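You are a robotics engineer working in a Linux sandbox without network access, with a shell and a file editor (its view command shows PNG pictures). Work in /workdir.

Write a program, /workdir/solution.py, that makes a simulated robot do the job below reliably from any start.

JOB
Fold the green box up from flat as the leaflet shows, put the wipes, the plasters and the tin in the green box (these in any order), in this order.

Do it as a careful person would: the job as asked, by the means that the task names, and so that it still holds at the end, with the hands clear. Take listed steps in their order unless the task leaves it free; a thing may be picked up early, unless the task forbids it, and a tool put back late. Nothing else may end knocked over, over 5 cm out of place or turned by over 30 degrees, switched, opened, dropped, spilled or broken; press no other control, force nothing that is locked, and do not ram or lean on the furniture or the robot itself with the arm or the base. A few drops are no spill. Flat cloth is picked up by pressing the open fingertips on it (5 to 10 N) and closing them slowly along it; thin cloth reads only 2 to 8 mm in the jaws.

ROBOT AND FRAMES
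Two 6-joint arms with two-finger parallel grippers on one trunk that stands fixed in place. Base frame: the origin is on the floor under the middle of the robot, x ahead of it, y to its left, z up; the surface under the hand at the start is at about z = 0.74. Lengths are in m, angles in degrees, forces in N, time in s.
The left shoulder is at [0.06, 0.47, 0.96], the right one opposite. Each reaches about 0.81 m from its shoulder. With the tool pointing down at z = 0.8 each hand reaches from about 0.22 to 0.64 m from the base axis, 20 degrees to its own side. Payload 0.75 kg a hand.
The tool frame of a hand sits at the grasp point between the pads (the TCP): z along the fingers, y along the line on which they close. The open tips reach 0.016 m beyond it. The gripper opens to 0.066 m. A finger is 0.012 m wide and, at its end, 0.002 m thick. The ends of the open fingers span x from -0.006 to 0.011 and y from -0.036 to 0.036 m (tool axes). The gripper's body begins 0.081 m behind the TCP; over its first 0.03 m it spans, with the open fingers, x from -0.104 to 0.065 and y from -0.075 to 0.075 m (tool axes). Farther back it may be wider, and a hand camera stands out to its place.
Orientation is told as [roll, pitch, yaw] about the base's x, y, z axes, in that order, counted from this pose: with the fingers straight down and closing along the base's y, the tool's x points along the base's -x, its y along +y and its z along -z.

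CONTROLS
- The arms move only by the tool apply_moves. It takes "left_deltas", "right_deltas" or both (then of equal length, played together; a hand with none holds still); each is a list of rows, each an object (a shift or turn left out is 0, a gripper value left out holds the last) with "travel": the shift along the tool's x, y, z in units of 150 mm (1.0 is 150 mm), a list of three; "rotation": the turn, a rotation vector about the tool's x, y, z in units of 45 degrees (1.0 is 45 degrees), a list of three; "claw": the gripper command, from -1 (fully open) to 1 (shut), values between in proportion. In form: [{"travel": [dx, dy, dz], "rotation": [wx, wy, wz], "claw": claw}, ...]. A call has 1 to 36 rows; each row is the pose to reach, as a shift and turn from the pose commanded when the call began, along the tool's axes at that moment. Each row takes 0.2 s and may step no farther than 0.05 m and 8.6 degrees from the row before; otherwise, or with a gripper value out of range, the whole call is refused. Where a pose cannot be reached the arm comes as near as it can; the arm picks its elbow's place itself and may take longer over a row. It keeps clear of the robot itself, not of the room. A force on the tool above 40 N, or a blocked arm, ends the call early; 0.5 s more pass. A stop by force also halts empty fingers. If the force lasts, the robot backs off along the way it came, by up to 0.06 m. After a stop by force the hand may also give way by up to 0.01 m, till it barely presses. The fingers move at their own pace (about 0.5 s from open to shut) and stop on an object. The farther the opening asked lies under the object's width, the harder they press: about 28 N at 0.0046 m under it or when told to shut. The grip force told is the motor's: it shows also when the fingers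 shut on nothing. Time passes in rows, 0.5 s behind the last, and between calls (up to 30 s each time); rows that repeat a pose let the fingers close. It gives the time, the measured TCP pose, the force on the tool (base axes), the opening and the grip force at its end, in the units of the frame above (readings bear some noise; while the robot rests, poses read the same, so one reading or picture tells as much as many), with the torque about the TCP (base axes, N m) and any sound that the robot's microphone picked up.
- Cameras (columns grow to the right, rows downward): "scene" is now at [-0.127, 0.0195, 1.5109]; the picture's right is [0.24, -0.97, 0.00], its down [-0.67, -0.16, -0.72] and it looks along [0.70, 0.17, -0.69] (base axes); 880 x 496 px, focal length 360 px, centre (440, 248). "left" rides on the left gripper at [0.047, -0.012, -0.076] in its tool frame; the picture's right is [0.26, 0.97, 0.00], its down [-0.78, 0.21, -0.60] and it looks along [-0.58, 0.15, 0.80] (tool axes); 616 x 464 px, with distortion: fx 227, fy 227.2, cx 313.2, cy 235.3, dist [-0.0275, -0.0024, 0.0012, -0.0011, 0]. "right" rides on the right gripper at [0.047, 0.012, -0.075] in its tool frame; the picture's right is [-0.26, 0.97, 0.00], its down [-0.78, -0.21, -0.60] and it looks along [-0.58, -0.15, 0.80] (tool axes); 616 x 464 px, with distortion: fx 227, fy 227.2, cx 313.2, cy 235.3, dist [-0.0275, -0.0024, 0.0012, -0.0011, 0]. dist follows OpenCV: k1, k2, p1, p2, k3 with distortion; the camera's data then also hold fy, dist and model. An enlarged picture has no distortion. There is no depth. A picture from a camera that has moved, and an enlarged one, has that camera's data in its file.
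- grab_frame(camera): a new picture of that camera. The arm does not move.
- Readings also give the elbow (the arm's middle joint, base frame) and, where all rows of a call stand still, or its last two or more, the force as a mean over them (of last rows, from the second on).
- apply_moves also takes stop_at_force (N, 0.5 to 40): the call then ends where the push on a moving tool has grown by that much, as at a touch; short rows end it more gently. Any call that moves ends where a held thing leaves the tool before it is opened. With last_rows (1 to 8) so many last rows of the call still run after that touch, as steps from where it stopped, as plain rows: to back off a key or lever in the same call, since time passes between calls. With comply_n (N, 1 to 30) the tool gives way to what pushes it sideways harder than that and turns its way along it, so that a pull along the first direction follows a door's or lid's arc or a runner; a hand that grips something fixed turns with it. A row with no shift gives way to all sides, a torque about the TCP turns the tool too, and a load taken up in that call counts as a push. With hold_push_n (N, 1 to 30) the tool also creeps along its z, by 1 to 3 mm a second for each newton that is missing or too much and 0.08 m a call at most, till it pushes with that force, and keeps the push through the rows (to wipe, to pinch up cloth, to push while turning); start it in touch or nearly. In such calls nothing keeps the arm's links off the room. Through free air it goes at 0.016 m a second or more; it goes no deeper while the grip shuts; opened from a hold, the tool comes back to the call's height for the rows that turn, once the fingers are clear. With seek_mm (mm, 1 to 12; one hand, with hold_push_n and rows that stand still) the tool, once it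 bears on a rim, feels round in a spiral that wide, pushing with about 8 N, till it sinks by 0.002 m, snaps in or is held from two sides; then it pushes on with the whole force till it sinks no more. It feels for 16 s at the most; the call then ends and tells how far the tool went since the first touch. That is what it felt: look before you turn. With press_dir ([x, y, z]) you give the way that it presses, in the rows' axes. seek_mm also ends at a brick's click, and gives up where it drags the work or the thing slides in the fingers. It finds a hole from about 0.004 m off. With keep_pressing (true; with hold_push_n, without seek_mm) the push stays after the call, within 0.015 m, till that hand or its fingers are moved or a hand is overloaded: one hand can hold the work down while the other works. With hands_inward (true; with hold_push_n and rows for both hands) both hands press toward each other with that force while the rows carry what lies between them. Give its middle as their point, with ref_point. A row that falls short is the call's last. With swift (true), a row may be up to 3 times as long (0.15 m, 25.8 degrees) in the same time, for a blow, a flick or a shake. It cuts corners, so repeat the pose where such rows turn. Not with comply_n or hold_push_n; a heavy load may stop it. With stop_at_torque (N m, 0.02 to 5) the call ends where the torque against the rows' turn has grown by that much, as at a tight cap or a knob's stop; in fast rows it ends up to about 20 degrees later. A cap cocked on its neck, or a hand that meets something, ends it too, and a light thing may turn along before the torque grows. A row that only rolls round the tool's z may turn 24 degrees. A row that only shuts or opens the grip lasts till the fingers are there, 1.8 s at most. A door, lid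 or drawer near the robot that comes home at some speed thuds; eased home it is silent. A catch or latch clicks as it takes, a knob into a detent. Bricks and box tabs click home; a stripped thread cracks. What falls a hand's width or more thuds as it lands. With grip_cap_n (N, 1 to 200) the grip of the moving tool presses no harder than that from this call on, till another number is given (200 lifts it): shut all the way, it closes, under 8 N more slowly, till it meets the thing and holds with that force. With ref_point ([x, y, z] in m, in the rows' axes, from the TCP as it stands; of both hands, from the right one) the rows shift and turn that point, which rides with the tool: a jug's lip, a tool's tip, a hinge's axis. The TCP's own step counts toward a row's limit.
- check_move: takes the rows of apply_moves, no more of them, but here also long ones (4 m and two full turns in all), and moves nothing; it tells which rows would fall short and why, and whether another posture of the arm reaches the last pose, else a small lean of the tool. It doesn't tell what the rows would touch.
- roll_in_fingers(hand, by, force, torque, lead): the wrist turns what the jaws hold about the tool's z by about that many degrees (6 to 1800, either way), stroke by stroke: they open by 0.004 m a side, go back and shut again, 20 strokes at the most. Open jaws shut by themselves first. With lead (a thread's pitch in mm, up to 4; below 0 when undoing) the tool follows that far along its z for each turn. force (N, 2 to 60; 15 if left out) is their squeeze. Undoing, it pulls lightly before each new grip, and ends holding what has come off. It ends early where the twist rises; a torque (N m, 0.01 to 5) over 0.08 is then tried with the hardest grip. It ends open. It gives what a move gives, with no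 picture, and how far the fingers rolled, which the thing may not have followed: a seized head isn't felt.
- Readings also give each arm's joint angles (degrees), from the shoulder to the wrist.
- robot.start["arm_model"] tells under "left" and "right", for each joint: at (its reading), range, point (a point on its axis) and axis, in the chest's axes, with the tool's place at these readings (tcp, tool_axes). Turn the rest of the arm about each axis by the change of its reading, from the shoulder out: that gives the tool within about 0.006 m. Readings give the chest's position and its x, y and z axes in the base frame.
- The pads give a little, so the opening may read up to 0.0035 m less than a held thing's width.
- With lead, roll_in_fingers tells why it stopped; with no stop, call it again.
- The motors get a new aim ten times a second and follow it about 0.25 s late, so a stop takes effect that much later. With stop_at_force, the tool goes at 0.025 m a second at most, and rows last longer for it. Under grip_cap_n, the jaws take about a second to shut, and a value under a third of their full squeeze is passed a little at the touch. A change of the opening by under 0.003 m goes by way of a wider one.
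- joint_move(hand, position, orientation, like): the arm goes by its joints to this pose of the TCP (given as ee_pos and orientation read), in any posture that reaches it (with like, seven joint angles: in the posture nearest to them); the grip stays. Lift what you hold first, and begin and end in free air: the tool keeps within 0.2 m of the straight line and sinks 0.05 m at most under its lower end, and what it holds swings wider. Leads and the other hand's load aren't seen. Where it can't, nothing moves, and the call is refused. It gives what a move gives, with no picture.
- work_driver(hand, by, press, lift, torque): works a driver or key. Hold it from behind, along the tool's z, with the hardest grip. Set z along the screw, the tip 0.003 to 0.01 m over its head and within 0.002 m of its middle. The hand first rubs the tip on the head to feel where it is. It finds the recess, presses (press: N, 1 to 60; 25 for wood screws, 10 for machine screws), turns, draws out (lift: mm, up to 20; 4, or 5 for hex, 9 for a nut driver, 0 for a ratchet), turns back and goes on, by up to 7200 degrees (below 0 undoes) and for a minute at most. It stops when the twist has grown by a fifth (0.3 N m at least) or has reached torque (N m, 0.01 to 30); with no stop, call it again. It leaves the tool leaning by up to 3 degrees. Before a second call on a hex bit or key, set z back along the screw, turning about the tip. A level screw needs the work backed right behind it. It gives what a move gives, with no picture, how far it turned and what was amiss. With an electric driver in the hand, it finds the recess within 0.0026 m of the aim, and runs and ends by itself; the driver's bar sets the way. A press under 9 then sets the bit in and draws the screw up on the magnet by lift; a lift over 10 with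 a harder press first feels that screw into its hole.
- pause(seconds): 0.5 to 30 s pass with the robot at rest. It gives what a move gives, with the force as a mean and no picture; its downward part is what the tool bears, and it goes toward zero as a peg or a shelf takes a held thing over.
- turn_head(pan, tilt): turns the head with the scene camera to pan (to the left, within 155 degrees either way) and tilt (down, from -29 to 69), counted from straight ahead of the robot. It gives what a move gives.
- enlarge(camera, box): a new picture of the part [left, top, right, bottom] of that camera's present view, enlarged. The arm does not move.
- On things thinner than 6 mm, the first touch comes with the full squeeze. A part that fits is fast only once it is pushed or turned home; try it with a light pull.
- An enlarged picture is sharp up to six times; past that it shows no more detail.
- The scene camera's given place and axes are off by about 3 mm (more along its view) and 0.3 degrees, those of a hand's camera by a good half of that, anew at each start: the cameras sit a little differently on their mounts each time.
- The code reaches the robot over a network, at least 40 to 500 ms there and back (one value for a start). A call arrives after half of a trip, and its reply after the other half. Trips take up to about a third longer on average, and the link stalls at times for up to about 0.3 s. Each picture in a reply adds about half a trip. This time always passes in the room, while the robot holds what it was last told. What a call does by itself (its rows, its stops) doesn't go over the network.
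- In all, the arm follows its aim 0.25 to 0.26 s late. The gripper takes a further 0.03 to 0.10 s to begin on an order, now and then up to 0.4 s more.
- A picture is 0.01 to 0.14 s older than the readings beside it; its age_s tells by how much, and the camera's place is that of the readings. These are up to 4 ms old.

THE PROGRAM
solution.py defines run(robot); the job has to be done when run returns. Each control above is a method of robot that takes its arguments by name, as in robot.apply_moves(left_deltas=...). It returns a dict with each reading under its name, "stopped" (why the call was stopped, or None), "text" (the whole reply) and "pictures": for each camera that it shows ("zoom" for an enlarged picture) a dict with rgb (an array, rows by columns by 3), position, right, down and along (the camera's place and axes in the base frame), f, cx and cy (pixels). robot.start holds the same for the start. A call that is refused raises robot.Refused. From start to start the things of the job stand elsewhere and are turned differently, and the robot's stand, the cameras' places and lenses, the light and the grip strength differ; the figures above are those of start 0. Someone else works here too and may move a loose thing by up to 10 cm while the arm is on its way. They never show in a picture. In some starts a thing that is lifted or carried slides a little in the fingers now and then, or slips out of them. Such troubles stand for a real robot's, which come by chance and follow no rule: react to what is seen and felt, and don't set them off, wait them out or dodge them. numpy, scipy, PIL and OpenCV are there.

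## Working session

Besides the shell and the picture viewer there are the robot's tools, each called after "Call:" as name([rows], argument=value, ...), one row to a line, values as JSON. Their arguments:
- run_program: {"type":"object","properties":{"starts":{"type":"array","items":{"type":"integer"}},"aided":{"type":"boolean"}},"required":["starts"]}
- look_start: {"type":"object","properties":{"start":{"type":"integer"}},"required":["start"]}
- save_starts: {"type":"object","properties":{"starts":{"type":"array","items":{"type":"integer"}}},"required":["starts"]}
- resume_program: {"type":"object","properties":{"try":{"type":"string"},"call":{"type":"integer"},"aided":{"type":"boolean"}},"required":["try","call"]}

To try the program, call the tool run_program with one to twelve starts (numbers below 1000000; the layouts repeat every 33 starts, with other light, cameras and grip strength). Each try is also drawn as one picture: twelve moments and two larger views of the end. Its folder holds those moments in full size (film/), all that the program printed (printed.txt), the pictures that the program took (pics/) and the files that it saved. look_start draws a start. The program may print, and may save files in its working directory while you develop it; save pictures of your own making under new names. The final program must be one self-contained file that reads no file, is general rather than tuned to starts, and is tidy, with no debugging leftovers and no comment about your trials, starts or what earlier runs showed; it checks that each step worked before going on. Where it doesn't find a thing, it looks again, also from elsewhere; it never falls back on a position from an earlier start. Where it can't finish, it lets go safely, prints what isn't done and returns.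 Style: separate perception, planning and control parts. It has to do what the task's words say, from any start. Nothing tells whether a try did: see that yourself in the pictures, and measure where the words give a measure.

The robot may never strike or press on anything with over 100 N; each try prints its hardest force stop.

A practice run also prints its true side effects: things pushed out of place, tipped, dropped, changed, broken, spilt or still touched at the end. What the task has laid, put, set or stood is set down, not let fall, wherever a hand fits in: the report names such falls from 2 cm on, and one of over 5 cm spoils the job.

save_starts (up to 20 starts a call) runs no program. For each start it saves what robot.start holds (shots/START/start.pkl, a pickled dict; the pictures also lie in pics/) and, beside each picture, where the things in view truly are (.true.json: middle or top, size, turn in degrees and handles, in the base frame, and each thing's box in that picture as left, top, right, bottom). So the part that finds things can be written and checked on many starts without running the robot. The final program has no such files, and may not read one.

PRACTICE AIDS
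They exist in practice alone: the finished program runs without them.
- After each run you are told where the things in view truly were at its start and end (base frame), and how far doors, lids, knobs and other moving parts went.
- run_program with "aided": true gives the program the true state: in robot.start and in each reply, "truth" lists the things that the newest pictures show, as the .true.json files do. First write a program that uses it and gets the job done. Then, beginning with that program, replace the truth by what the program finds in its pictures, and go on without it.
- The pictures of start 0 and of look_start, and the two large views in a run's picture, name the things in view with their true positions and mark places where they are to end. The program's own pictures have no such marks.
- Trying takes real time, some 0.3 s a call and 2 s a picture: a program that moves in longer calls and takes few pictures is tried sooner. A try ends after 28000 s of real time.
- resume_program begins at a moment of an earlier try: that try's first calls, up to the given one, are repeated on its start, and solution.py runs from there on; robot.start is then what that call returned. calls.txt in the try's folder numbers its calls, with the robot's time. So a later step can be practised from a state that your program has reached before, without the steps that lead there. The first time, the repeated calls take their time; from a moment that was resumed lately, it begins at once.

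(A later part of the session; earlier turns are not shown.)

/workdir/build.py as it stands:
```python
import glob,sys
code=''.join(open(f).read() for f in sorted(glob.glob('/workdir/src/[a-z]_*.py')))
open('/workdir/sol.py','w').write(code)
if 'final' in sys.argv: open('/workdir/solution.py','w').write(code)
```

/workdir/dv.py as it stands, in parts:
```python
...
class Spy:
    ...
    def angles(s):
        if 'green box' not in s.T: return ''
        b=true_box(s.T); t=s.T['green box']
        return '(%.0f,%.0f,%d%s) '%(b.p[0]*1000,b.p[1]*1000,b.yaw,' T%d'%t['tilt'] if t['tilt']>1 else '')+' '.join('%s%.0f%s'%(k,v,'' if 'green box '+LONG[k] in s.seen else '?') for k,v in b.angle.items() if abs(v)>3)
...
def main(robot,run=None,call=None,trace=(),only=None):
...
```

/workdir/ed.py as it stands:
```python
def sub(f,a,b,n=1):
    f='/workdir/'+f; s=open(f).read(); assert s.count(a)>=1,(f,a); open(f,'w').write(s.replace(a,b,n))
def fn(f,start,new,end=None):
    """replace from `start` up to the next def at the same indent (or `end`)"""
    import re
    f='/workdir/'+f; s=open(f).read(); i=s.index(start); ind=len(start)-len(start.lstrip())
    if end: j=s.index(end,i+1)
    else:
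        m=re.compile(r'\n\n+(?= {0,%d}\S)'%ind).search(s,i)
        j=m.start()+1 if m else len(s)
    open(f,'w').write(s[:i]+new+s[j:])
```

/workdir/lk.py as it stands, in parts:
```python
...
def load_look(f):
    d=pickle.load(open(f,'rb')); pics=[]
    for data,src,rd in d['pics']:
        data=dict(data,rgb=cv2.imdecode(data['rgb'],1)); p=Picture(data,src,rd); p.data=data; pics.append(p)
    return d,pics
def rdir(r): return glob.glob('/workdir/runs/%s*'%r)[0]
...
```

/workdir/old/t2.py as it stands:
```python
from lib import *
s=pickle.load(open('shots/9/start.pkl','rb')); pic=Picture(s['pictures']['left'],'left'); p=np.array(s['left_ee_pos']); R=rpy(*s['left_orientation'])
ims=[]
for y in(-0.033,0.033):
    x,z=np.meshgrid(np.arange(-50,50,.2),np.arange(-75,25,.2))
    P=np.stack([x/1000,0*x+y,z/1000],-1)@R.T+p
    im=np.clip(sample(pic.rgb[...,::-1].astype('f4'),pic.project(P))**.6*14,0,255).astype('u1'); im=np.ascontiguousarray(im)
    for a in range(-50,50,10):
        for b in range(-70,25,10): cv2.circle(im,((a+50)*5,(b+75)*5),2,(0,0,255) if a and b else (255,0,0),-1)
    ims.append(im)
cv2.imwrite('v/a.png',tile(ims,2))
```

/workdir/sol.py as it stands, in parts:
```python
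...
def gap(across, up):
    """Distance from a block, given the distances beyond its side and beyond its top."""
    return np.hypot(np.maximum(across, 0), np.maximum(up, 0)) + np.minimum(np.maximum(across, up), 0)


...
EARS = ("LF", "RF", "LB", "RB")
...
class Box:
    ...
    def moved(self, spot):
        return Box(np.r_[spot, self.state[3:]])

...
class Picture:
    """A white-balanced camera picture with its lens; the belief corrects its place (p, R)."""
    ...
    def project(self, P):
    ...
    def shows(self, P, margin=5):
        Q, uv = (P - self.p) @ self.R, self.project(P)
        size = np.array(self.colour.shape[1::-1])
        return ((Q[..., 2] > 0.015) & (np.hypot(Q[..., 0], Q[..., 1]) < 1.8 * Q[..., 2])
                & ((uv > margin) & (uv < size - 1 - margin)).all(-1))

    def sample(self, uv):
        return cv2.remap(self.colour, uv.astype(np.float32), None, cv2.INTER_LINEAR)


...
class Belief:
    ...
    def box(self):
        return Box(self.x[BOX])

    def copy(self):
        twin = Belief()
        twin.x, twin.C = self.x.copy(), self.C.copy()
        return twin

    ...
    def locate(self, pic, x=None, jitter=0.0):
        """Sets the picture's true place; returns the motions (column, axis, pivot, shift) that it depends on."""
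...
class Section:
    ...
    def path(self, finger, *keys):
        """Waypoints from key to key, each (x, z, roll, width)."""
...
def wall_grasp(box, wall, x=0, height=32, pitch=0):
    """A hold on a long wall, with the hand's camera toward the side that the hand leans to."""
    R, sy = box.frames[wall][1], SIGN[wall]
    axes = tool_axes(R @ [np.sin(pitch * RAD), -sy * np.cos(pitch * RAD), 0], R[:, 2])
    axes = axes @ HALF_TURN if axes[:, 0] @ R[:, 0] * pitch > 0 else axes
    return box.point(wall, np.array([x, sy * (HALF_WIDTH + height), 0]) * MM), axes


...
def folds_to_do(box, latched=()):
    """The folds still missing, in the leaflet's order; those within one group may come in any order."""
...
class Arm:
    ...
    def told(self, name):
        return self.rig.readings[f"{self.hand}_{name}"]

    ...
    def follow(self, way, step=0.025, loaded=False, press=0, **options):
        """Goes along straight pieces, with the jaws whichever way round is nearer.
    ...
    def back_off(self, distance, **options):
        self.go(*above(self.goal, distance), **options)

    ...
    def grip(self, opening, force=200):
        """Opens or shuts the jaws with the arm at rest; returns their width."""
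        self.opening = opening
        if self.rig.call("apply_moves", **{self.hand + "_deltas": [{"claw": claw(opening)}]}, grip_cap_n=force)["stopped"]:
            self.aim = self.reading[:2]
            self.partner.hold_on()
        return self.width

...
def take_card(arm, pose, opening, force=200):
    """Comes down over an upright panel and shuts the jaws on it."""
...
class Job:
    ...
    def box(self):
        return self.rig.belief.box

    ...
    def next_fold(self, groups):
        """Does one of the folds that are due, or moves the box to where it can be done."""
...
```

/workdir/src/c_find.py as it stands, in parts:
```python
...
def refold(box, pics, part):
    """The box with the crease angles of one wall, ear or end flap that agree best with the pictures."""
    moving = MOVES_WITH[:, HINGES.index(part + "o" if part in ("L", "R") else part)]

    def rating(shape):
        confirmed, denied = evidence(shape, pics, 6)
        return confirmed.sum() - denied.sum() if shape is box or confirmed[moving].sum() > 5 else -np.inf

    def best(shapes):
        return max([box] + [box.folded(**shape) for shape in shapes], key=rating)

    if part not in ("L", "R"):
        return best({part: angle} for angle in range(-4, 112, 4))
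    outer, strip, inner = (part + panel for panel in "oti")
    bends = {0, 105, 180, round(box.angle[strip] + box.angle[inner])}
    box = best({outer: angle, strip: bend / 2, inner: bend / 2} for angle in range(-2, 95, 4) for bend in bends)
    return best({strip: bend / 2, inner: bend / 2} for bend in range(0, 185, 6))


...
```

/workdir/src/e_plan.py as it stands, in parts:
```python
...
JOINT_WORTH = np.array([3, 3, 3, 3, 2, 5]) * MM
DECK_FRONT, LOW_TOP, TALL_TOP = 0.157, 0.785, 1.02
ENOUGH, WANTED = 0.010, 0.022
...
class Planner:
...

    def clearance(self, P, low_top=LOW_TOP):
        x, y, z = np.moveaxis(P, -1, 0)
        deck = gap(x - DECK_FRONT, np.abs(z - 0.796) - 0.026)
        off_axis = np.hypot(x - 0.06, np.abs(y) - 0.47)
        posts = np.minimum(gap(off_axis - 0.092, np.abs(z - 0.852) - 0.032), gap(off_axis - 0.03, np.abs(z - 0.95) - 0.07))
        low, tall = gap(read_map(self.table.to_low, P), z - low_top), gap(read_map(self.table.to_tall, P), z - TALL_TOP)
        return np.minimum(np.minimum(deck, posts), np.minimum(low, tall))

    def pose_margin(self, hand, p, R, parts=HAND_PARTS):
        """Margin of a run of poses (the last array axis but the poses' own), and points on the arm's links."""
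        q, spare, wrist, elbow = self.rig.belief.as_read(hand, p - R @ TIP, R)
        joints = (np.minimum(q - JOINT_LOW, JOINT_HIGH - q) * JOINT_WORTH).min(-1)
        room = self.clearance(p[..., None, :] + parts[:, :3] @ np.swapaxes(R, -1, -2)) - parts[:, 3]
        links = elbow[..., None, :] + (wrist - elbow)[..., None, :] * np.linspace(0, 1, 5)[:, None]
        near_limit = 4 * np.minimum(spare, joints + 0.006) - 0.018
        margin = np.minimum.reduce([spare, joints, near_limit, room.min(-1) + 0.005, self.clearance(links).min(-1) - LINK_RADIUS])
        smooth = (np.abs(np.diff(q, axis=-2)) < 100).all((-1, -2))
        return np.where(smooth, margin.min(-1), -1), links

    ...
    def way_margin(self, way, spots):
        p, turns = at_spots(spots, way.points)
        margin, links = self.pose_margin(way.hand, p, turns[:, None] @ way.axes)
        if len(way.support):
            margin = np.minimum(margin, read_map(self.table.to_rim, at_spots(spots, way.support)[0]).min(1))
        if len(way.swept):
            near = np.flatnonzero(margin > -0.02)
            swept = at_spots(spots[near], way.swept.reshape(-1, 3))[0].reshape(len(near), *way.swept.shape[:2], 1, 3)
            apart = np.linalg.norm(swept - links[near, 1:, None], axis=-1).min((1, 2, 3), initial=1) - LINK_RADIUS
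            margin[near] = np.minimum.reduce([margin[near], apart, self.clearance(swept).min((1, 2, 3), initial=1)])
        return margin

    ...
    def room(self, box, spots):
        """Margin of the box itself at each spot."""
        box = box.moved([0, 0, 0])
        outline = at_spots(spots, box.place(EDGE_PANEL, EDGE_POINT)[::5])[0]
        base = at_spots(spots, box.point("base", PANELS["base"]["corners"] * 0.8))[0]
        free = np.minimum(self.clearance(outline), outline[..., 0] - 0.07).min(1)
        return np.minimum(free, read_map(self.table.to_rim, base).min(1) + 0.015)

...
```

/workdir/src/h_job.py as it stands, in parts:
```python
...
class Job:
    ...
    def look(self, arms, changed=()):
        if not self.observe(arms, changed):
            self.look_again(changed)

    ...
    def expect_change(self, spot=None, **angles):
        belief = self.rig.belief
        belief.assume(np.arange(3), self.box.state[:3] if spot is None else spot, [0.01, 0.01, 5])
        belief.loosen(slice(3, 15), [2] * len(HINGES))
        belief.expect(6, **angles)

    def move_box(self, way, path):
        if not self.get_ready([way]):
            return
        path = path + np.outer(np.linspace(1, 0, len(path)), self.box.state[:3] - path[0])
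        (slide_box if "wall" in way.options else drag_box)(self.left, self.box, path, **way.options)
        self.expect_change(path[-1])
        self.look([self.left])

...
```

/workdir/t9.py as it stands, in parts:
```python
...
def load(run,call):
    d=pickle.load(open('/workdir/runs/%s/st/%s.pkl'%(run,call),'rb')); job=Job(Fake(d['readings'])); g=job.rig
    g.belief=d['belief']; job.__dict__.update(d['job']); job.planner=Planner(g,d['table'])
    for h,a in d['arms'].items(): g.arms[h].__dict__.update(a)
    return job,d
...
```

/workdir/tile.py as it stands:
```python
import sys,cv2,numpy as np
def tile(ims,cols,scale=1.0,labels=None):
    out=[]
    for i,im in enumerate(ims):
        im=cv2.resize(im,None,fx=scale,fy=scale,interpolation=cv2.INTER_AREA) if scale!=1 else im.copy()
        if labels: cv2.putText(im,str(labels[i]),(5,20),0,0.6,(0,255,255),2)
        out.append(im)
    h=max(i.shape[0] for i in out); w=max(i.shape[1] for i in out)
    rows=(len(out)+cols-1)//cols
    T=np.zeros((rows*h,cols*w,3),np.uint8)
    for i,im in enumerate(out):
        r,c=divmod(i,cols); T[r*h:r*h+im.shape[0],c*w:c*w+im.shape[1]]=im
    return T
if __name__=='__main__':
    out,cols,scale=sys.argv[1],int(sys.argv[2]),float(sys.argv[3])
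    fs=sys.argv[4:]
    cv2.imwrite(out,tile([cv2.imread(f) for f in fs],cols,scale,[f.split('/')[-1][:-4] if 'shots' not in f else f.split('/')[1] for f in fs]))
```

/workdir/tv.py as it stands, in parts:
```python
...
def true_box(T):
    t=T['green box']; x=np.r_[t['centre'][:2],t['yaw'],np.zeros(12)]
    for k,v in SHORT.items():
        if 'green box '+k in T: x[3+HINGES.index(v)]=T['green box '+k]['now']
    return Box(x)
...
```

```bash
cd /workdir; cat > solution.py <<'EOF'
import sys; sys.path.insert(0,'/workdir')
import dv,sol
from sol import *
def slide(arm, box, path, wall):
    take_card(arm, wall_grasp(box, wall, height=36), 0.03)
    for a,b in zip(path,path[1:]):
        for spot in ((a+b)/2,b):
            arm.follow([wall_grasp(box.moved(spot), wall, height=37.5)], loaded=True, step=0.012)
            print((spot*[1e3,1e3,1]).round(),arm.rig.robot.angles(),arm.told('wrist_force'))
    arm.grip(0.03); arm.back_off(0.08)
sol.slide_box=slide
def only(job): job.next_fold(folds_to_do(job.box,job.latched))
def run(robot): dv.main(robot,'097_start1985',105,only=only)
EOF
```

```text
(no output)
```

Call:
resume_program(try="097_start1985", call=105, aided=true)

```text
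start 1985: the program ran to its end; ended at 192 s after 33 calls; force stops 0; side effects: none; picture: runs/098_start1985/film.png
truly, at the start (base frame, m): green box middle [0.307, 0.175, 0.741], turned -82.0 degrees; wipes middle [0.439, -0.076, 0.762], turned -51.0 degrees; green box inside top [0.311, 0.176, 0.743], turned -82.0 degrees; plasters middle [0.498, -0.022, 0.759], turned -48.0 degrees; tin middle [0.557, 0.032, 0.761], turned -48.0 degrees; green box right inner wall middle [0.335, -0.014, 0.741], turned to 0.0 degrees (shut 90.0, open 0.0); green box right wall top middle [0.33, 0.017, 0.741], turned to 0.0 degrees (shut 90.0, open 0.0); green box right outer wall middle [0.326, 0.049, 0.741], turned to 0.0 degrees (shut 90.0, open 0.0); green box left back ear middle [0.378, 0.309, 0.741], turned to 0.0 degrees (shut 90.0, open 0.0); green box left outer wall middle [0.289, 0.302, 0.741], turned to 0.0 degrees (shut 90.0, open 0.0); green box left wall top middle [0.284, 0.334, 0.741], turned to 0.0 degrees (shut 90.0, open 0.0); green box back wall middle [0.397, 0.188, 0.741], turned to 0.0 degrees (shut 90.0, open 0.0); green box right back ear middle [0.413, 0.067, 0.741], turned to 0.0 degrees (shut 90.0, open 0.0); green box right front ear middle [0.237, 0.042, 0.741], turned to 0.0 degrees (shut 90.0, open 0.0); small bamboo board middle [0.502, -0.019, 0.743], turned -48.0 degrees; green box left inner wall middle [0.28, 0.365, 0.741], turned to 0.0 degrees (shut 90.0, open 0.0)
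truly, at the end (base frame, m): green box middle [0.35, 0.223, 0.745], turned 146.0 degrees; wipes middle [0.439, -0.076, 0.762], turned -51.0 degrees; green box inside top [0.348, 0.22, 0.747], turned 146.0 degrees; plasters middle [0.498, -0.022, 0.759], turned -48.0 degrees; tin middle [0.557, 0.032, 0.761], turned -48.0 degrees; green box back wall middle [0.311, 0.164, 0.774], turned to 69.0 degrees (shut 90.0, open 0.0); green box right back ear middle [0.206, 0.214, 0.769], turned to -42.5 degrees (shut 90.0, open 0.0); green box right outer wall middle [0.244, 0.294, 0.748], turned to -0.1 degrees (shut 90.0, open 0.0); green box left back ear middle [0.413, 0.096, 0.77], turned to 0.0 degrees (shut 90.0, open 0.0); green box right wall top middle [0.217, 0.313, 0.748], turned to 0.0 degrees (shut 90.0, open 0.0); green box right inner wall middle [0.191, 0.33, 0.749], turned to 0.0 degrees (shut 90.0, open 0.0); green box left outer wall middle [0.456, 0.152, 0.743], turned to 0.8 degrees (shut 90.0, open 0.0); green box front wall middle [0.401, 0.299, 0.744], turned to 0.8 degrees (shut 90.0, open 0.0); green box right front ear middle [0.298, 0.366, 0.746], turned to 0.2 degrees (shut 90.0, open 0.0); green box left wall top middle [0.483, 0.134, 0.743], turned to 0.8 degrees (shut 90.0, open 0.0); green box left front ear middle [0.501, 0.229, 0.742], turned to 1.3 degrees (shut 90.0, open 0.0)
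truly, parts that move: green box right inner wall turns from 90 (shut) to 0 (open) degrees: 0 at the start, 0 to 0 on the way, 0 at the end; green box right wall top turns from 90 (shut) to 0 (open) degrees: 0 at the start, 0 to 0.1 on the way, 0 at the end; green box right outer wall turns from 90 (shut) to 0 (open) degrees: 0 at the start, -0.1 to 0.8 on the way, -0.1 at the end; green box left back ear turns from 90 (shut) to 0 (open) degrees: 0 at the start, 0 to 0.1 on the way, 0 at the end; green box left outer wall turns from 90 (shut) to 0 (open) degrees: 0 at the start, 0 to 2.1 on the way, 0.8 at the end; green box left wall top turns from 90 (shut) to 0 (open) degrees: 0 at the start, -0.1 to 1.3 on the way, 0.8 at the end; green box back wall turns from 90 (shut) to 0 (open) degrees: 0 at the start, 0 to 127.4 on the way, 69 at the end; green box right back ear turns from 90 (shut) to 0 (open) degrees: 0 at the start, -91.5 to 0 on the way, -42.5 at the end
END 138 t191 (350,223,146 T2) B69 RB-42
```

```bash
cd /workdir; cat runs/098*/log.txt | cut -c1-160; grep -n "ear = " src/a_geo.py
```

```text
106 t0 move {'wall': 'B'} -> [ 345.  236. -228.] | (251,178,-79) B67
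   see 109 sl s201 d0.06 err 3.7 -1.8 0.7 F-8
[257. 176. -86.] (252,177,-86) B65 [-2.2, 1.8, 0.2]
[260. 176. -93.] (254,177,-93) B66 [-2.4, 2.4, 0.4]
[ 265.  179. -101.] (259,180,-101) B66 [-2.3, 2.6, 0.6]
[ 270.  181. -108.] (263,182,-108) B65 [-2.3, 3.3, 0.1]
[ 277.  184. -116.] (270,184,-116) B65 [-2.7, 2.3, 0.3]
[ 285.  186. -123.] (278,186,-123) B65 [-2.7, 2.5, 0.9]
[ 292.  191. -131.] (285,191,-131) B66 [-2.7, 2.0, 0.3]
[ 300.  196. -138.] (293,197,-138) B65 [-2.3, 3.0, -0.1]
[ 305.  199. -146.] (298,199,-146) B65 [-2.1, 3.7, -0.1]
[ 310.  201. -153.] (303,201,-153) B66 [1.3, -2.4, -1.8]
[ 315.  206. -161.] (308,205,-161) B66 [2.0, -4.4, -1.6]
[ 320.  211. -168.] (313,211,-168) B66 [2.3, -2.7, -1.6]
[ 325.  216. -176.] (320,216,-175 T2) B66 RB-4 [4.1, -4.2, -1.3]
[ 330.  221. -183.] (328,222,178 T2) B66 RB-14 [4.8, -3.5, 0.4]
[ 335.  226. -191.] (333,227,170 T2) B66 RB-35 [4.2, -3.7, 0.4]
[ 340.  231. -198.] (329,230,164 T3) B67 RB-56 [2.1, -3.3, 2.5]
[ 343.  234. -206.] (328,233,158 T3) B68 RB-68 [1.1, -4.2, 1.8]
[ 345.  236. -213.] (330,235,151 T3) B69 RB-76 [0.9, -3.1, 3.3]
[ 345.  236. -221.] (329,236,145 T4) B69 RB-86 [1.4, -4.9, 3.8]
[ 345.  236. -228.] (330,238,138 T4) B69 RB-92 [1.8, -4.4, 5.4]
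   see 138 sl s214 d0.09 R err 6.9 2.5 -0.7 F-5 RB+43
END 138 t191 (350,223,146 T2) B69 RB-42
126:    ear = [(95, 64), (149, 65), (152, 67.6), (152, 102.2), (127, 115.5), (95, 117.3)]
```

```bash
cd /workdir; ls runs/098*/pics | head -50; ls runs/098*/film
```

```text
128_left.json
128_left.png
129_scene.json
129_scene.png
132_zoom.json
132_zoom.png
133_left.json
133_left.png
164_zoom.json
164_zoom.png
165_left.json
165_left.png
00_0s.png
01_19s.png
02_32s.png
03_49s.png
04_60s.png
05_80s.png
06_94s.png
07_110s.png
08_124s.png
09_150s.png
10_167s.png
11_192s.png
```

```bash
cd /workdir; cat > t11.py <<'EOF'
from lk import *
ims=[]
for r,c in (('097_start1985',116),('097_start1985',120),('097_start1985',108),('097_start1985',131),('097_start1985',267),('097_start1985',279)):
    d,pics=load_look(rdir(r)+'/looks/%s.pkl'%c); b=d['post']
    p=pics[-1]; b.locate(p); im=p.data['rgb'][...,::-1].copy()
    for x,z,col in ((0.157,0.77,(0,0,255)),(0.157,0.822,(0,255,255)),(0.17,0.77,(255,0,0)),(0.17,0.74,(255,255,0))):
        P=np.c_[np.full(80,x),np.linspace(-0.2,0.6,80),np.full(80,z)]
        for uv in p.project(P)[p.shows(P)]: cv2.circle(im,tuple(np.round(uv).astype(int)),1,col,-1)
    ims.append(im)
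cv2.imwrite('v/a.png',tile(ims,3,0.9,[str(i) for i in range(6)]))
EOF
python3 t11.py
```

```text
(no output)
```

View /workdir/v/a.png

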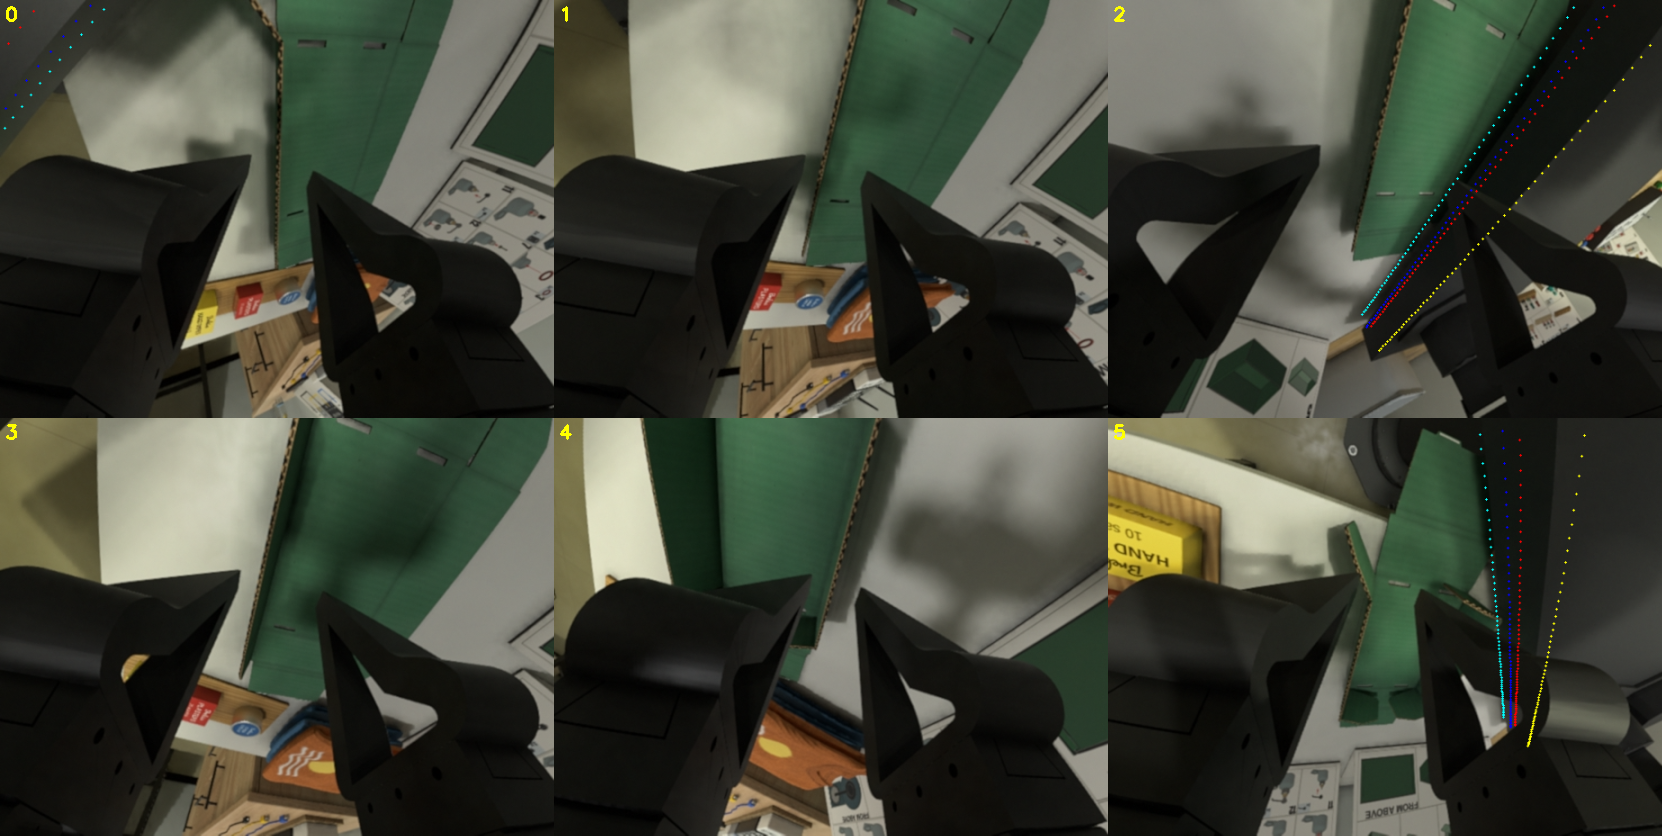

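```bash
cd /workdir; cat > t11.py <<'EOF'
from lk import *
A=np.arange(0.145,0.185,0.001); B=np.arange(0.745,0.84,0.002); ys=np.linspace(0.0,0.36,19)
tot=np.zeros((len(A),len(B))); n=0
for r in glob.glob('/workdir/runs/097*'):
    S=np.zeros_like(tot)
    for f in sorted(glob.glob(r+'/looks/*.pkl'))[::2]:
        d=pickle.load(open(f,'rb'))
        data,src,rd=d['pics'][-1]
        if src=='scene': continue
        p=Picture(dict(data,rgb=cv2.imdecode(data['rgb'],1)),src,rd); b=d['post']; b.locate(p)
        t=true_box(d['T']); e=(b.box.p-t.p)*[1,1,0]; p.p=p.p-e
        if p.p[0]<0.19: continue
        P=np.stack(np.meshgrid(A,B,ys,indexing='ij'),-1)[...,[0,2,1]]
        uv=p.project(P); nn=p.project(P+[0.001,0,0])-uv; nn/=np.linalg.norm(nn,axis=-1,keepdims=True)+1e-9
        ok=p.shows(P)
        l=lambda k:p.sample((uv+nn*k).reshape(len(A),-1,2)).mean(-1).reshape(ok.shape)
        g=np.abs(np.log((l(1.5)+0.03)/(l(-1.5)+0.03)))
        S+=(np.minimum(g,0.5)*ok).sum(-1)
    i,j=np.unravel_index(S.argmax(),S.shape); print(r[-4:],A[i],B[j],S.max()); tot+=S
im=cv2.resize((255*(tot-tot.min())/np.ptp(tot)).astype(np.uint8).T[::-1],None,fx=12,fy=12,interpolation=cv2.INTER_NEAREST); cv2.imwrite('v/a.png',im)
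i,j=np.unravel_index(tot.argmax(),tot.shape); print(A[i],B[j]); up=tot[:,B>0.8]; i,j=np.unravel_index(up.argmax(),up.shape); print(A[i],B[B>0.8][j])
EOF
time python3 t11.py
```

```text
1995 0.18000000000000002 0.775 41.269844098365866
1992 0.17400000000000002 0.745 39.84877562522888
1996 0.17400000000000002 0.745 34.40918427705765
1990 0.18500000000000003 0.745 42.17443369328976
1991 0.17500000000000002 0.745 44.92916451394558
1985 0.17300000000000001 0.745 60.785578180104494
1988 0.17500000000000002 0.745 76.25680789351463
1993 0.17500000000000002 0.745 54.47011783719063
0.17500000000000002 0.745
0.17700000000000002 0.8350000000000001
real	0m6.290s
user	0m5.894s
sys	0m0.425s
```

View /workdir/v/a.png

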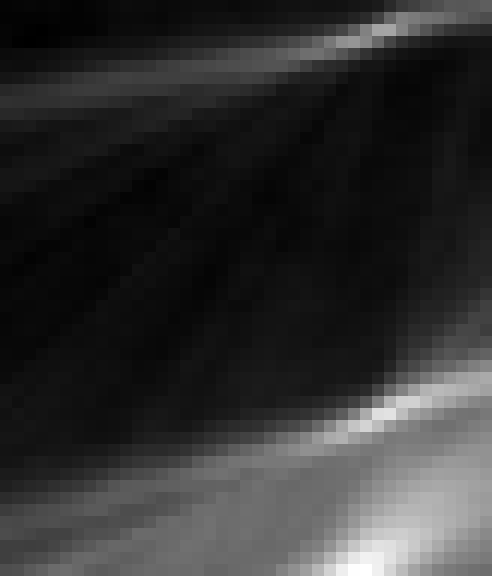

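```bash
cd /workdir; cat t2.py; cat > e1.py <<'EOF'
from ed import *
sub('src/e_plan.py','DECK_FRONT, LOW_TOP, TALL_TOP = 0.157, 0.785, 1.02','DECK_CORE, DECK_FRONT, LOW_TOP, TALL_TOP = 0.157, 0.172, 0.785, 1.02')
sub('src/e_plan.py','deck = gap(x - DECK_FRONT, np.abs(z - 0.796) - 0.026)','deck = gap(x - DECK_CORE, np.abs(z - 0.796) - 0.026)')
sub('src/e_plan.py','''    def clearance(self, P, low_top=LOW_TOP):
''','''    def clearance(self, P, low_top=LOW_TOP):
        """Distance from things on the table and from the shapes of its own body that the robot keeps its arms off."""
''')
sub('src/e_plan.py','''    def pose_margin(''','''    def card_clearance(self, P):
        return np.minimum(self.clearance(P), gap(P[..., 0] - DECK_FRONT, np.abs(P[..., 2] - 0.803) - 0.032))

    def pose_margin(''')
sub('src/e_plan.py','self.clearance(swept).min','self.card_clearance(swept).min')
sub('src/e_plan.py','free = np.minimum(self.clearance(outline)','free = np.minimum(self.card_clearance(outline)')
sub('src/c_find.py','for angle in range(-4, 112, 4))','for angle in range(-60 if part in EARS else -4, 112, 4))')
sub('src/h_job.py','''        self.expect_change(path[-1])
        self.look([self.left])''','''        self.expect_change(path[-1])
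        self.look([self.left], [ear for ear in EARS if self.box.angle[ear] < 40 < self.box.angle[ear[1]]])''')
EOF
python3 e1.py; python3 build.py
```

```text
from tv import *
import sys,os
class Fake:
    def __init__(s,r): s.start=r
for i in map(int,sys.argv[1:]):
    st=shots_start(i); pic=Picture(st['pictures']['scene'],'scene'); T=shots_truth(i); box=true_box(T); job=Job(Fake(st))
    P=job.planner=Planner(job.rig,TableMap(pic,box)); out=[]; t=time.time(); moved=False; latched=[]
    def move(steps):
        way,path,mm=P.relocation(box,steps)
        if way is None: out.append('NOROUTE'); return box
        out.append('>%s(%.2f,%.2f,%.0f m%.0f)'%(list(way.options.values())[0],*path[-1],mm*1000)); return box.moved(path[-1])
    for k in range(40):
        groups=folds_to_do(box,latched)
        if not groups: break
        rated=[(P.best_ways(s,box)[1],s) for s in groups[0]]; m,s=max(rated,key=lambda a:a[0])
        if m<ENOUGH and not moved: box=move([s for gr in groups for s in gr]); moved=True; continue
        moved=False
        if s.kind in('tip','tuck') or m<ENOUGH: out.append('%s%s%s'%(s.kind[:2],s.part+(str(P.best_ways(s,box,.012)[0][1].options['lean']) if s.kind=='tuck' else ''),'!%.0f'%(m*1000) if m<ENOUGH else ''))
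        box=box.folded(**s.result)
        if s.kind=='press': latched.append(s.part)
    if 'g' in os.environ.get('ONLY',''): out=[]
    for n in GOODS: job.outside[n]=Thing(n,np.array(GOODS[n])*MM,np.array(T[n]['centre']),rot(Z,T[n]['yaw']))
    for n in GOODS:
        for k in range(2):
            job.rig.belief.x[BOX]=box.state; s=job.packing(n)
            if not s.ways(box)[0]: out.append('NOGRASP '+n); break
            (w,),m=P.best_ways(s,box,WANTED)
            steps=[s]+[o for o in (job.packing(o) for o in job.outside if o!=n) if o.ways(box)[0]]
            if (m if job.inside else min(P.best_ways(o,box)[1] for o in steps))<ENOUGH and not k: box=move(steps); continue
            g=w.options['grasp']; p,R=g.pose(s.thing); pm=P.pose_margin(w.hand,p[None],R[None],HAND_PARTS[4:5])[0]
            out.append('%s:%s s%d p%d r%d m%.0f/%.0f (%.0f,%.0f)'%(n[0],w.hand[0],g.spin,g.pitch,g.roll,pm*1000,m*1000,*s.slot.p[:2]*1000)); job.note(s.slot.carried(ORIGIN,frame_of(box))); break
    print(i,'%.0fs'%(time.time()-t),' '.join(out),flush=True)
```

```bash
cd /workdir; cat > e1.py <<'EOF'
from ed import *
sub('src/h_job.py','''        self.look([self.left], [ear for ear in EARS if self.box.angle[ear] < 40 < self.box.angle[ear[1]]])''','''        self.look([self.left])''')
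EOF
python3 e1.py; python3 build.py; python3 lk.py show 097_start1985:296 097_start1985:316 097_start1985:347 097_start1985:367; (python3 t2.py $(seq 0 16) > v/p1.txt 2>&1 & python3 t2.py $(seq 17 32) > v/p2.txt 2>&1; wait); cat v/p1.txt v/p2.txt | sed 's/ [twp]:[lr] s[-0-9]* p[-0-9]* r[-0-9]* m\([-0-9/]*\) ([-0-9,]*)/ g\1/g'
```

```text
097_start1985:296 s332 d0.03 set() err 5.7 1.1 0.2 LF+3 RF-3 Li+3 Ro-3 Ri+4
097_start1985:316 s331 d0.06 set() err 7.2 -0.3 0.6 B+3 RB+3 Lo-4 Li+6 Ro-6 Ri+6
097_start1985:347 s297 d0.06 set() err 5.7 0.9 -0.1 Li+5 Ri+5
097_start1985:367 s315 d0.04 set() err 5.6 0.9 -0.0 RB-4 Ri+3
0 7s >0(0.38,0.45,-45 m23) >F(0.39,0.38,30 m26) >F(0.35,0.42,-60 m40) >B(0.45,0.32,60 m20) tiL >B(0.36,0.30,120 m28) tiR >F(0.30,0.22,75 m33) tuR14 >F(0.32,0.21,255 m42) tuL14 g33/22 g63/22 g62/22
1 6s >0(0.37,0.37,-53 m28) >F(0.35,0.30,7 m32) >B(0.29,0.27,-83 m41) >B(0.28,0.21,-83 m21) tiL >B(0.37,0.21,-278 m24) tiR >F(0.31,0.16,-278 m40) tuR9 >B(0.31,0.16,-98 m40) tuL9 g29/22 g25/22 g37/22
2 7s >0(0.36,0.35,-63 m24) >F(0.37,0.23,72 m26) >B(0.42,0.20,72 m27) tiL >B(0.37,0.10,72 m36) tiR tuR9 >F(0.33,0.11,252 m53) tuL9 >B(0.30,0.08,282 m40) g32/22 g38/22 g34/22
3 6s >0(0.41,0.30,-67 m28) >F(0.40,0.22,-97 m35) tiL >F(0.44,0.22,-112 m42) tiR >F(0.38,0.12,-127 m41) tuL9 >F(0.35,0.12,-262 m42) tuR9 g34/22 g32/22 g41/22
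4 5s >0(0.39,0.28,-75 m24) >F(0.36,0.17,-105 m29) tiL >F(0.41,0.23,-105 m38) tiR >B(0.33,0.16,-90 m40) tuL9 >F(0.35,0.08,45 m40) tuR9 g39/22 g19/16 g79/22
5 9s >0(0.38,0.25,-82 m22) >F(0.35,0.22,-112 m40) >F(0.34,0.05,-142 m27) tiL >F(0.37,0.16,-277 m30) tiR >F(0.31,0.11,-277 m47) tuR9 >F(0.35,0.13,-142 m43) tuL9 >F(0.32,0.13,-202 m40) g40/22 g25/22 g43/22
6 8s >-65(0.44,0.12,-92 m23) >F(0.50,0.24,-47 m30) >B(0.51,0.16,118 m36) >B(0.48,0.17,58 m41) tiL >B(0.42,0.10,73 m42) tiR tuR9 >B(0.42,0.08,-77 m47) tuL9 >F(0.39,0.04,-62 m47) g80/22 g65/22 g40/22
7 10s >F(0.41,0.28,-5 m26) >B(0.51,0.15,55 m24) tiL tiR >B(0.48,0.12,70 m41) tuR14 >B(0.42,0.10,-80 m41) tuL9 >F(0.36,0.04,-65 m46) g76/22 g49/22 g39/22
8 8s >0(0.41,0.29,-63 m30) >F(0.41,0.21,-108 m25) tiL tiR >F(0.35,0.18,-93 m45) tuL9 >F(0.35,0.14,42 m40) tuR9 >F(0.33,0.14,12 m41) g36/22 g23/22 g54/22
9 8s >F(0.38,0.13,-105 m31) tiL >F(0.47,0.18,-120 m37) tiR >F(0.37,0.07,-105 m41) tuL9 >F(0.35,0.09,45 m43) tuR9 >F(0.34,0.06,15 m40) g24/22 g29/22 g81/22
10 10s >-65(0.42,0.16,-125 m31) >0(0.36,0.14,-125 m31) >F(0.39,0.16,-80 m29) >B(0.50,0.16,55 m42) tiL tiR >B(0.48,0.11,70 m41) tuR14 >B(0.42,0.13,235 m50) tuL9 >F(0.36,0.05,280 m43) g62/22 g47/22 NOGRASP wipes
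11 6s >0(0.40,0.29,-65 m28) >B(0.30,0.24,-80 m34) tiL >B(0.43,0.26,-110 m40) tiR >F(0.36,0.18,-95 m40) tuL14 >F(0.36,0.12,40 m42) tuR9 g27/22 g30/19 g32/15
12 9s >0(0.40,0.30,-68 m27) tiL >F(0.45,0.31,-98 m41) tiR >F(0.36,0.19,-113 m45) tuL14 >F(0.36,0.18,52 m48) tuR9 >F(0.36,0.18,67 m48) g24/22 g28/22 g39/22
13 7s >0(0.39,0.25,-13 m23) >F(0.41,0.22,77 m25) tiL >B(0.38,0.06,62 m45) tiR tuR9 >B(0.39,0.07,-88 m43) tuL9 >F(0.35,0.07,-58 m41) g21/22 g34/22 g72/22
14 9s >0(0.38,0.20,-57 m39) >F(0.35,0.18,-132 m33) >F(0.38,0.15,-102 m43) tiL >F(0.45,0.18,-117 m36) tiR >F(0.36,0.09,-87 m47) tuL9 >F(0.35,0.08,48 m41) tuR9 >B(0.33,0.02,-12 m40) g78/22 g24/22 g9/22
15 8s >0(0.47,0.25,-83 m30) >F(0.41,0.22,-158 m24) >B(0.49,0.16,-308 m35) tiL tiR >B(0.46,0.13,-293 m45) tuR14 >B(0.43,0.10,-443 m42) tuL9 >F(0.41,0.03,-428 m42) g45/22 g71/22 g51/22
16 6s >0(0.37,0.38,-21 m24) >F(0.37,0.32,24 m22) >B(0.42,0.23,69 m23) tiL >B(0.36,0.11,54 m27) tiR tuR9 >F(0.33,0.17,-81 m40) tuL9 g37/22 g41/22 g26/22
17 5s >0(0.38,0.38,-59 m35) >F(0.36,0.38,61 m35) tiL >F(0.36,0.20,61 m35) tiR tuR14 >F(0.35,0.17,226 m40) tuL9 g33/22 g42/22 g38/22
18 10s >0(0.37,0.24,-81 m23) >F(0.37,0.20,-111 m39) tiL >F(0.43,0.26,-111 m41) tiR >F(0.36,0.18,-96 m42) tuL14 >F(0.34,0.15,54 m41) tuR9 >F(0.33,0.14,9 m43) g26/22 g29/22 g55/22
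19 9s >0(0.39,0.17,-80 m27) >F(0.34,0.23,-65 m44) >F(0.39,0.17,-95 m39) tiL >F(0.39,0.15,-275 m42) tiR >F(0.36,0.12,-260 m41) tuR9 >F(0.36,0.05,-125 m41) tuL9 >F(0.33,0.03,-80 m41) g21/22 g23/22 g72/22
20 8s >0(0.39,0.32,-8 m26) >F(0.42,0.26,82 m23) tiL tiR >F(0.34,0.20,82 m41) tuR14 >F(0.34,0.15,232 m44) tuL9 >F(0.33,0.12,157 m40) g25/22 g40/22 g55/22
21 8s >0(0.39,0.23,-77 m29) >B(0.31,0.23,-77 m30) tiL >B(0.43,0.23,-107 m41) tiR >F(0.37,0.16,-92 m43) tuL9 >F(0.36,0.11,43 m45) tuR9 >F(0.34,0.11,13 m42) g24/22 g19/22 g45/22
22 8s >0(0.39,0.32,-31 m23) >F(0.36,0.20,119 m23) >B(0.39,0.12,59 m37) >B(0.46,0.16,59 m27) tiL >B(0.37,0.07,74 m29) tiR tuR9 >F(0.36,0.11,224 m41) tuL9 >F(0.33,0.10,179 m40) g29/22 g30/22 g37/22
23 8s >0(0.40,0.22,-71 m30) >B(0.32,0.21,-71 m41) tiL >B(0.43,0.18,-266 m40) tiR >F(0.35,0.10,-266 m47) tuR9 >F(0.35,0.04,-131 m41) tuL9 >F(0.37,0.03,-176 m40) g31/22 g35/22 g72/22
24 8s >0(0.39,0.21,-72 m27) >B(0.29,0.17,-87 m37) >B(0.36,0.11,-102 m30) tiL >B(0.41,0.13,-267 m33) tiR >F(0.32,0.07,-267 m41) tuR9 >F(0.35,0.05,-132 m44) tuL9 >F(0.36,0.04,-177 m40) g22/22 g23/22 g69/22
25 8s >0(0.41,0.30,-53 m22) >F(0.43,0.27,-98 m31) tiR tiL >F(0.35,0.19,-113 m45) tuL14 >F(0.35,0.18,52 m40) tuR9 >F(0.35,0.18,67 m45) g21/22 g30/22 g16/22
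26 10s >0(0.38,0.31,-33 m27) >F(0.39,0.19,-78 m37) >B(0.30,0.22,-78 m27) tiL >B(0.42,0.23,-108 m39) tiR >B(0.33,0.16,-93 m44) tuL9 >F(0.33,0.11,57 m41) tuR9 >F(0.32,0.05,102 m44) g40/22 g24/22 g80/22
27 9s >0(0.39,0.39,-29 m25) >F(0.37,0.27,91 m25) >F(0.39,0.23,76 m25) tiL tiR >F(0.34,0.18,76 m40) tuR9 >F(0.34,0.14,226 m40) tuL9 >F(0.36,0.15,256 m42) g27/22 g42/22 g36/22
28 7s >0(0.40,0.21,-64 m24) >F(0.41,0.19,71 m25) tiL >B(0.38,0.06,71 m42) tiR tuR9 >B(0.38,0.09,-79 m43) tuL9 >F(0.34,0.06,-64 m43) g17/22 g23/22 g72/22
29 9s >0(0.38,0.30,-21 m25) >F(0.38,0.22,-81 m26) >F(0.32,0.16,-126 m24) tiL >F(0.44,0.24,-111 m43) tiR >F(0.35,0.16,-81 m42) tuL9 >F(0.35,0.12,54 m42) tuR9 >F(0.33,0.09,-66 m44) g56/22 g33/22 g32/22
30 8s >0(0.37,0.23,-39 m23) >F(0.37,0.11,-99 m36) tiL >F(0.37,0.12,-279 m41) tiR >F(0.36,0.12,-264 m46) tuR9 >F(0.36,0.06,-129 m42) tuL9 >F(0.36,0.05,-69 m40) g20/22 g28/22 g62/22
31 5s >0(0.36,0.45,-59 m26) >F(0.38,0.38,46 m27) >B(0.27,0.30,-89 m28) tiL >B(0.36,0.36,-239 m33) tiR >F(0.30,0.21,-284 m32) tuR14 >B(0.30,0.21,-104 m37) tuL14 g47/22 g45/22 g36/22
32 8s >0(0.37,0.30,-26 m23) >F(0.37,0.23,-86 m23) >F(0.37,0.20,-101 m34) tiL >F(0.42,0.26,-101 m35) tiR >B(0.31,0.17,-86 m42) tuL9 >F(0.34,0.12,49 m42) tuR9 >F(0.34,0.12,19 m42) g37/22 g35/22 g45/22
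```

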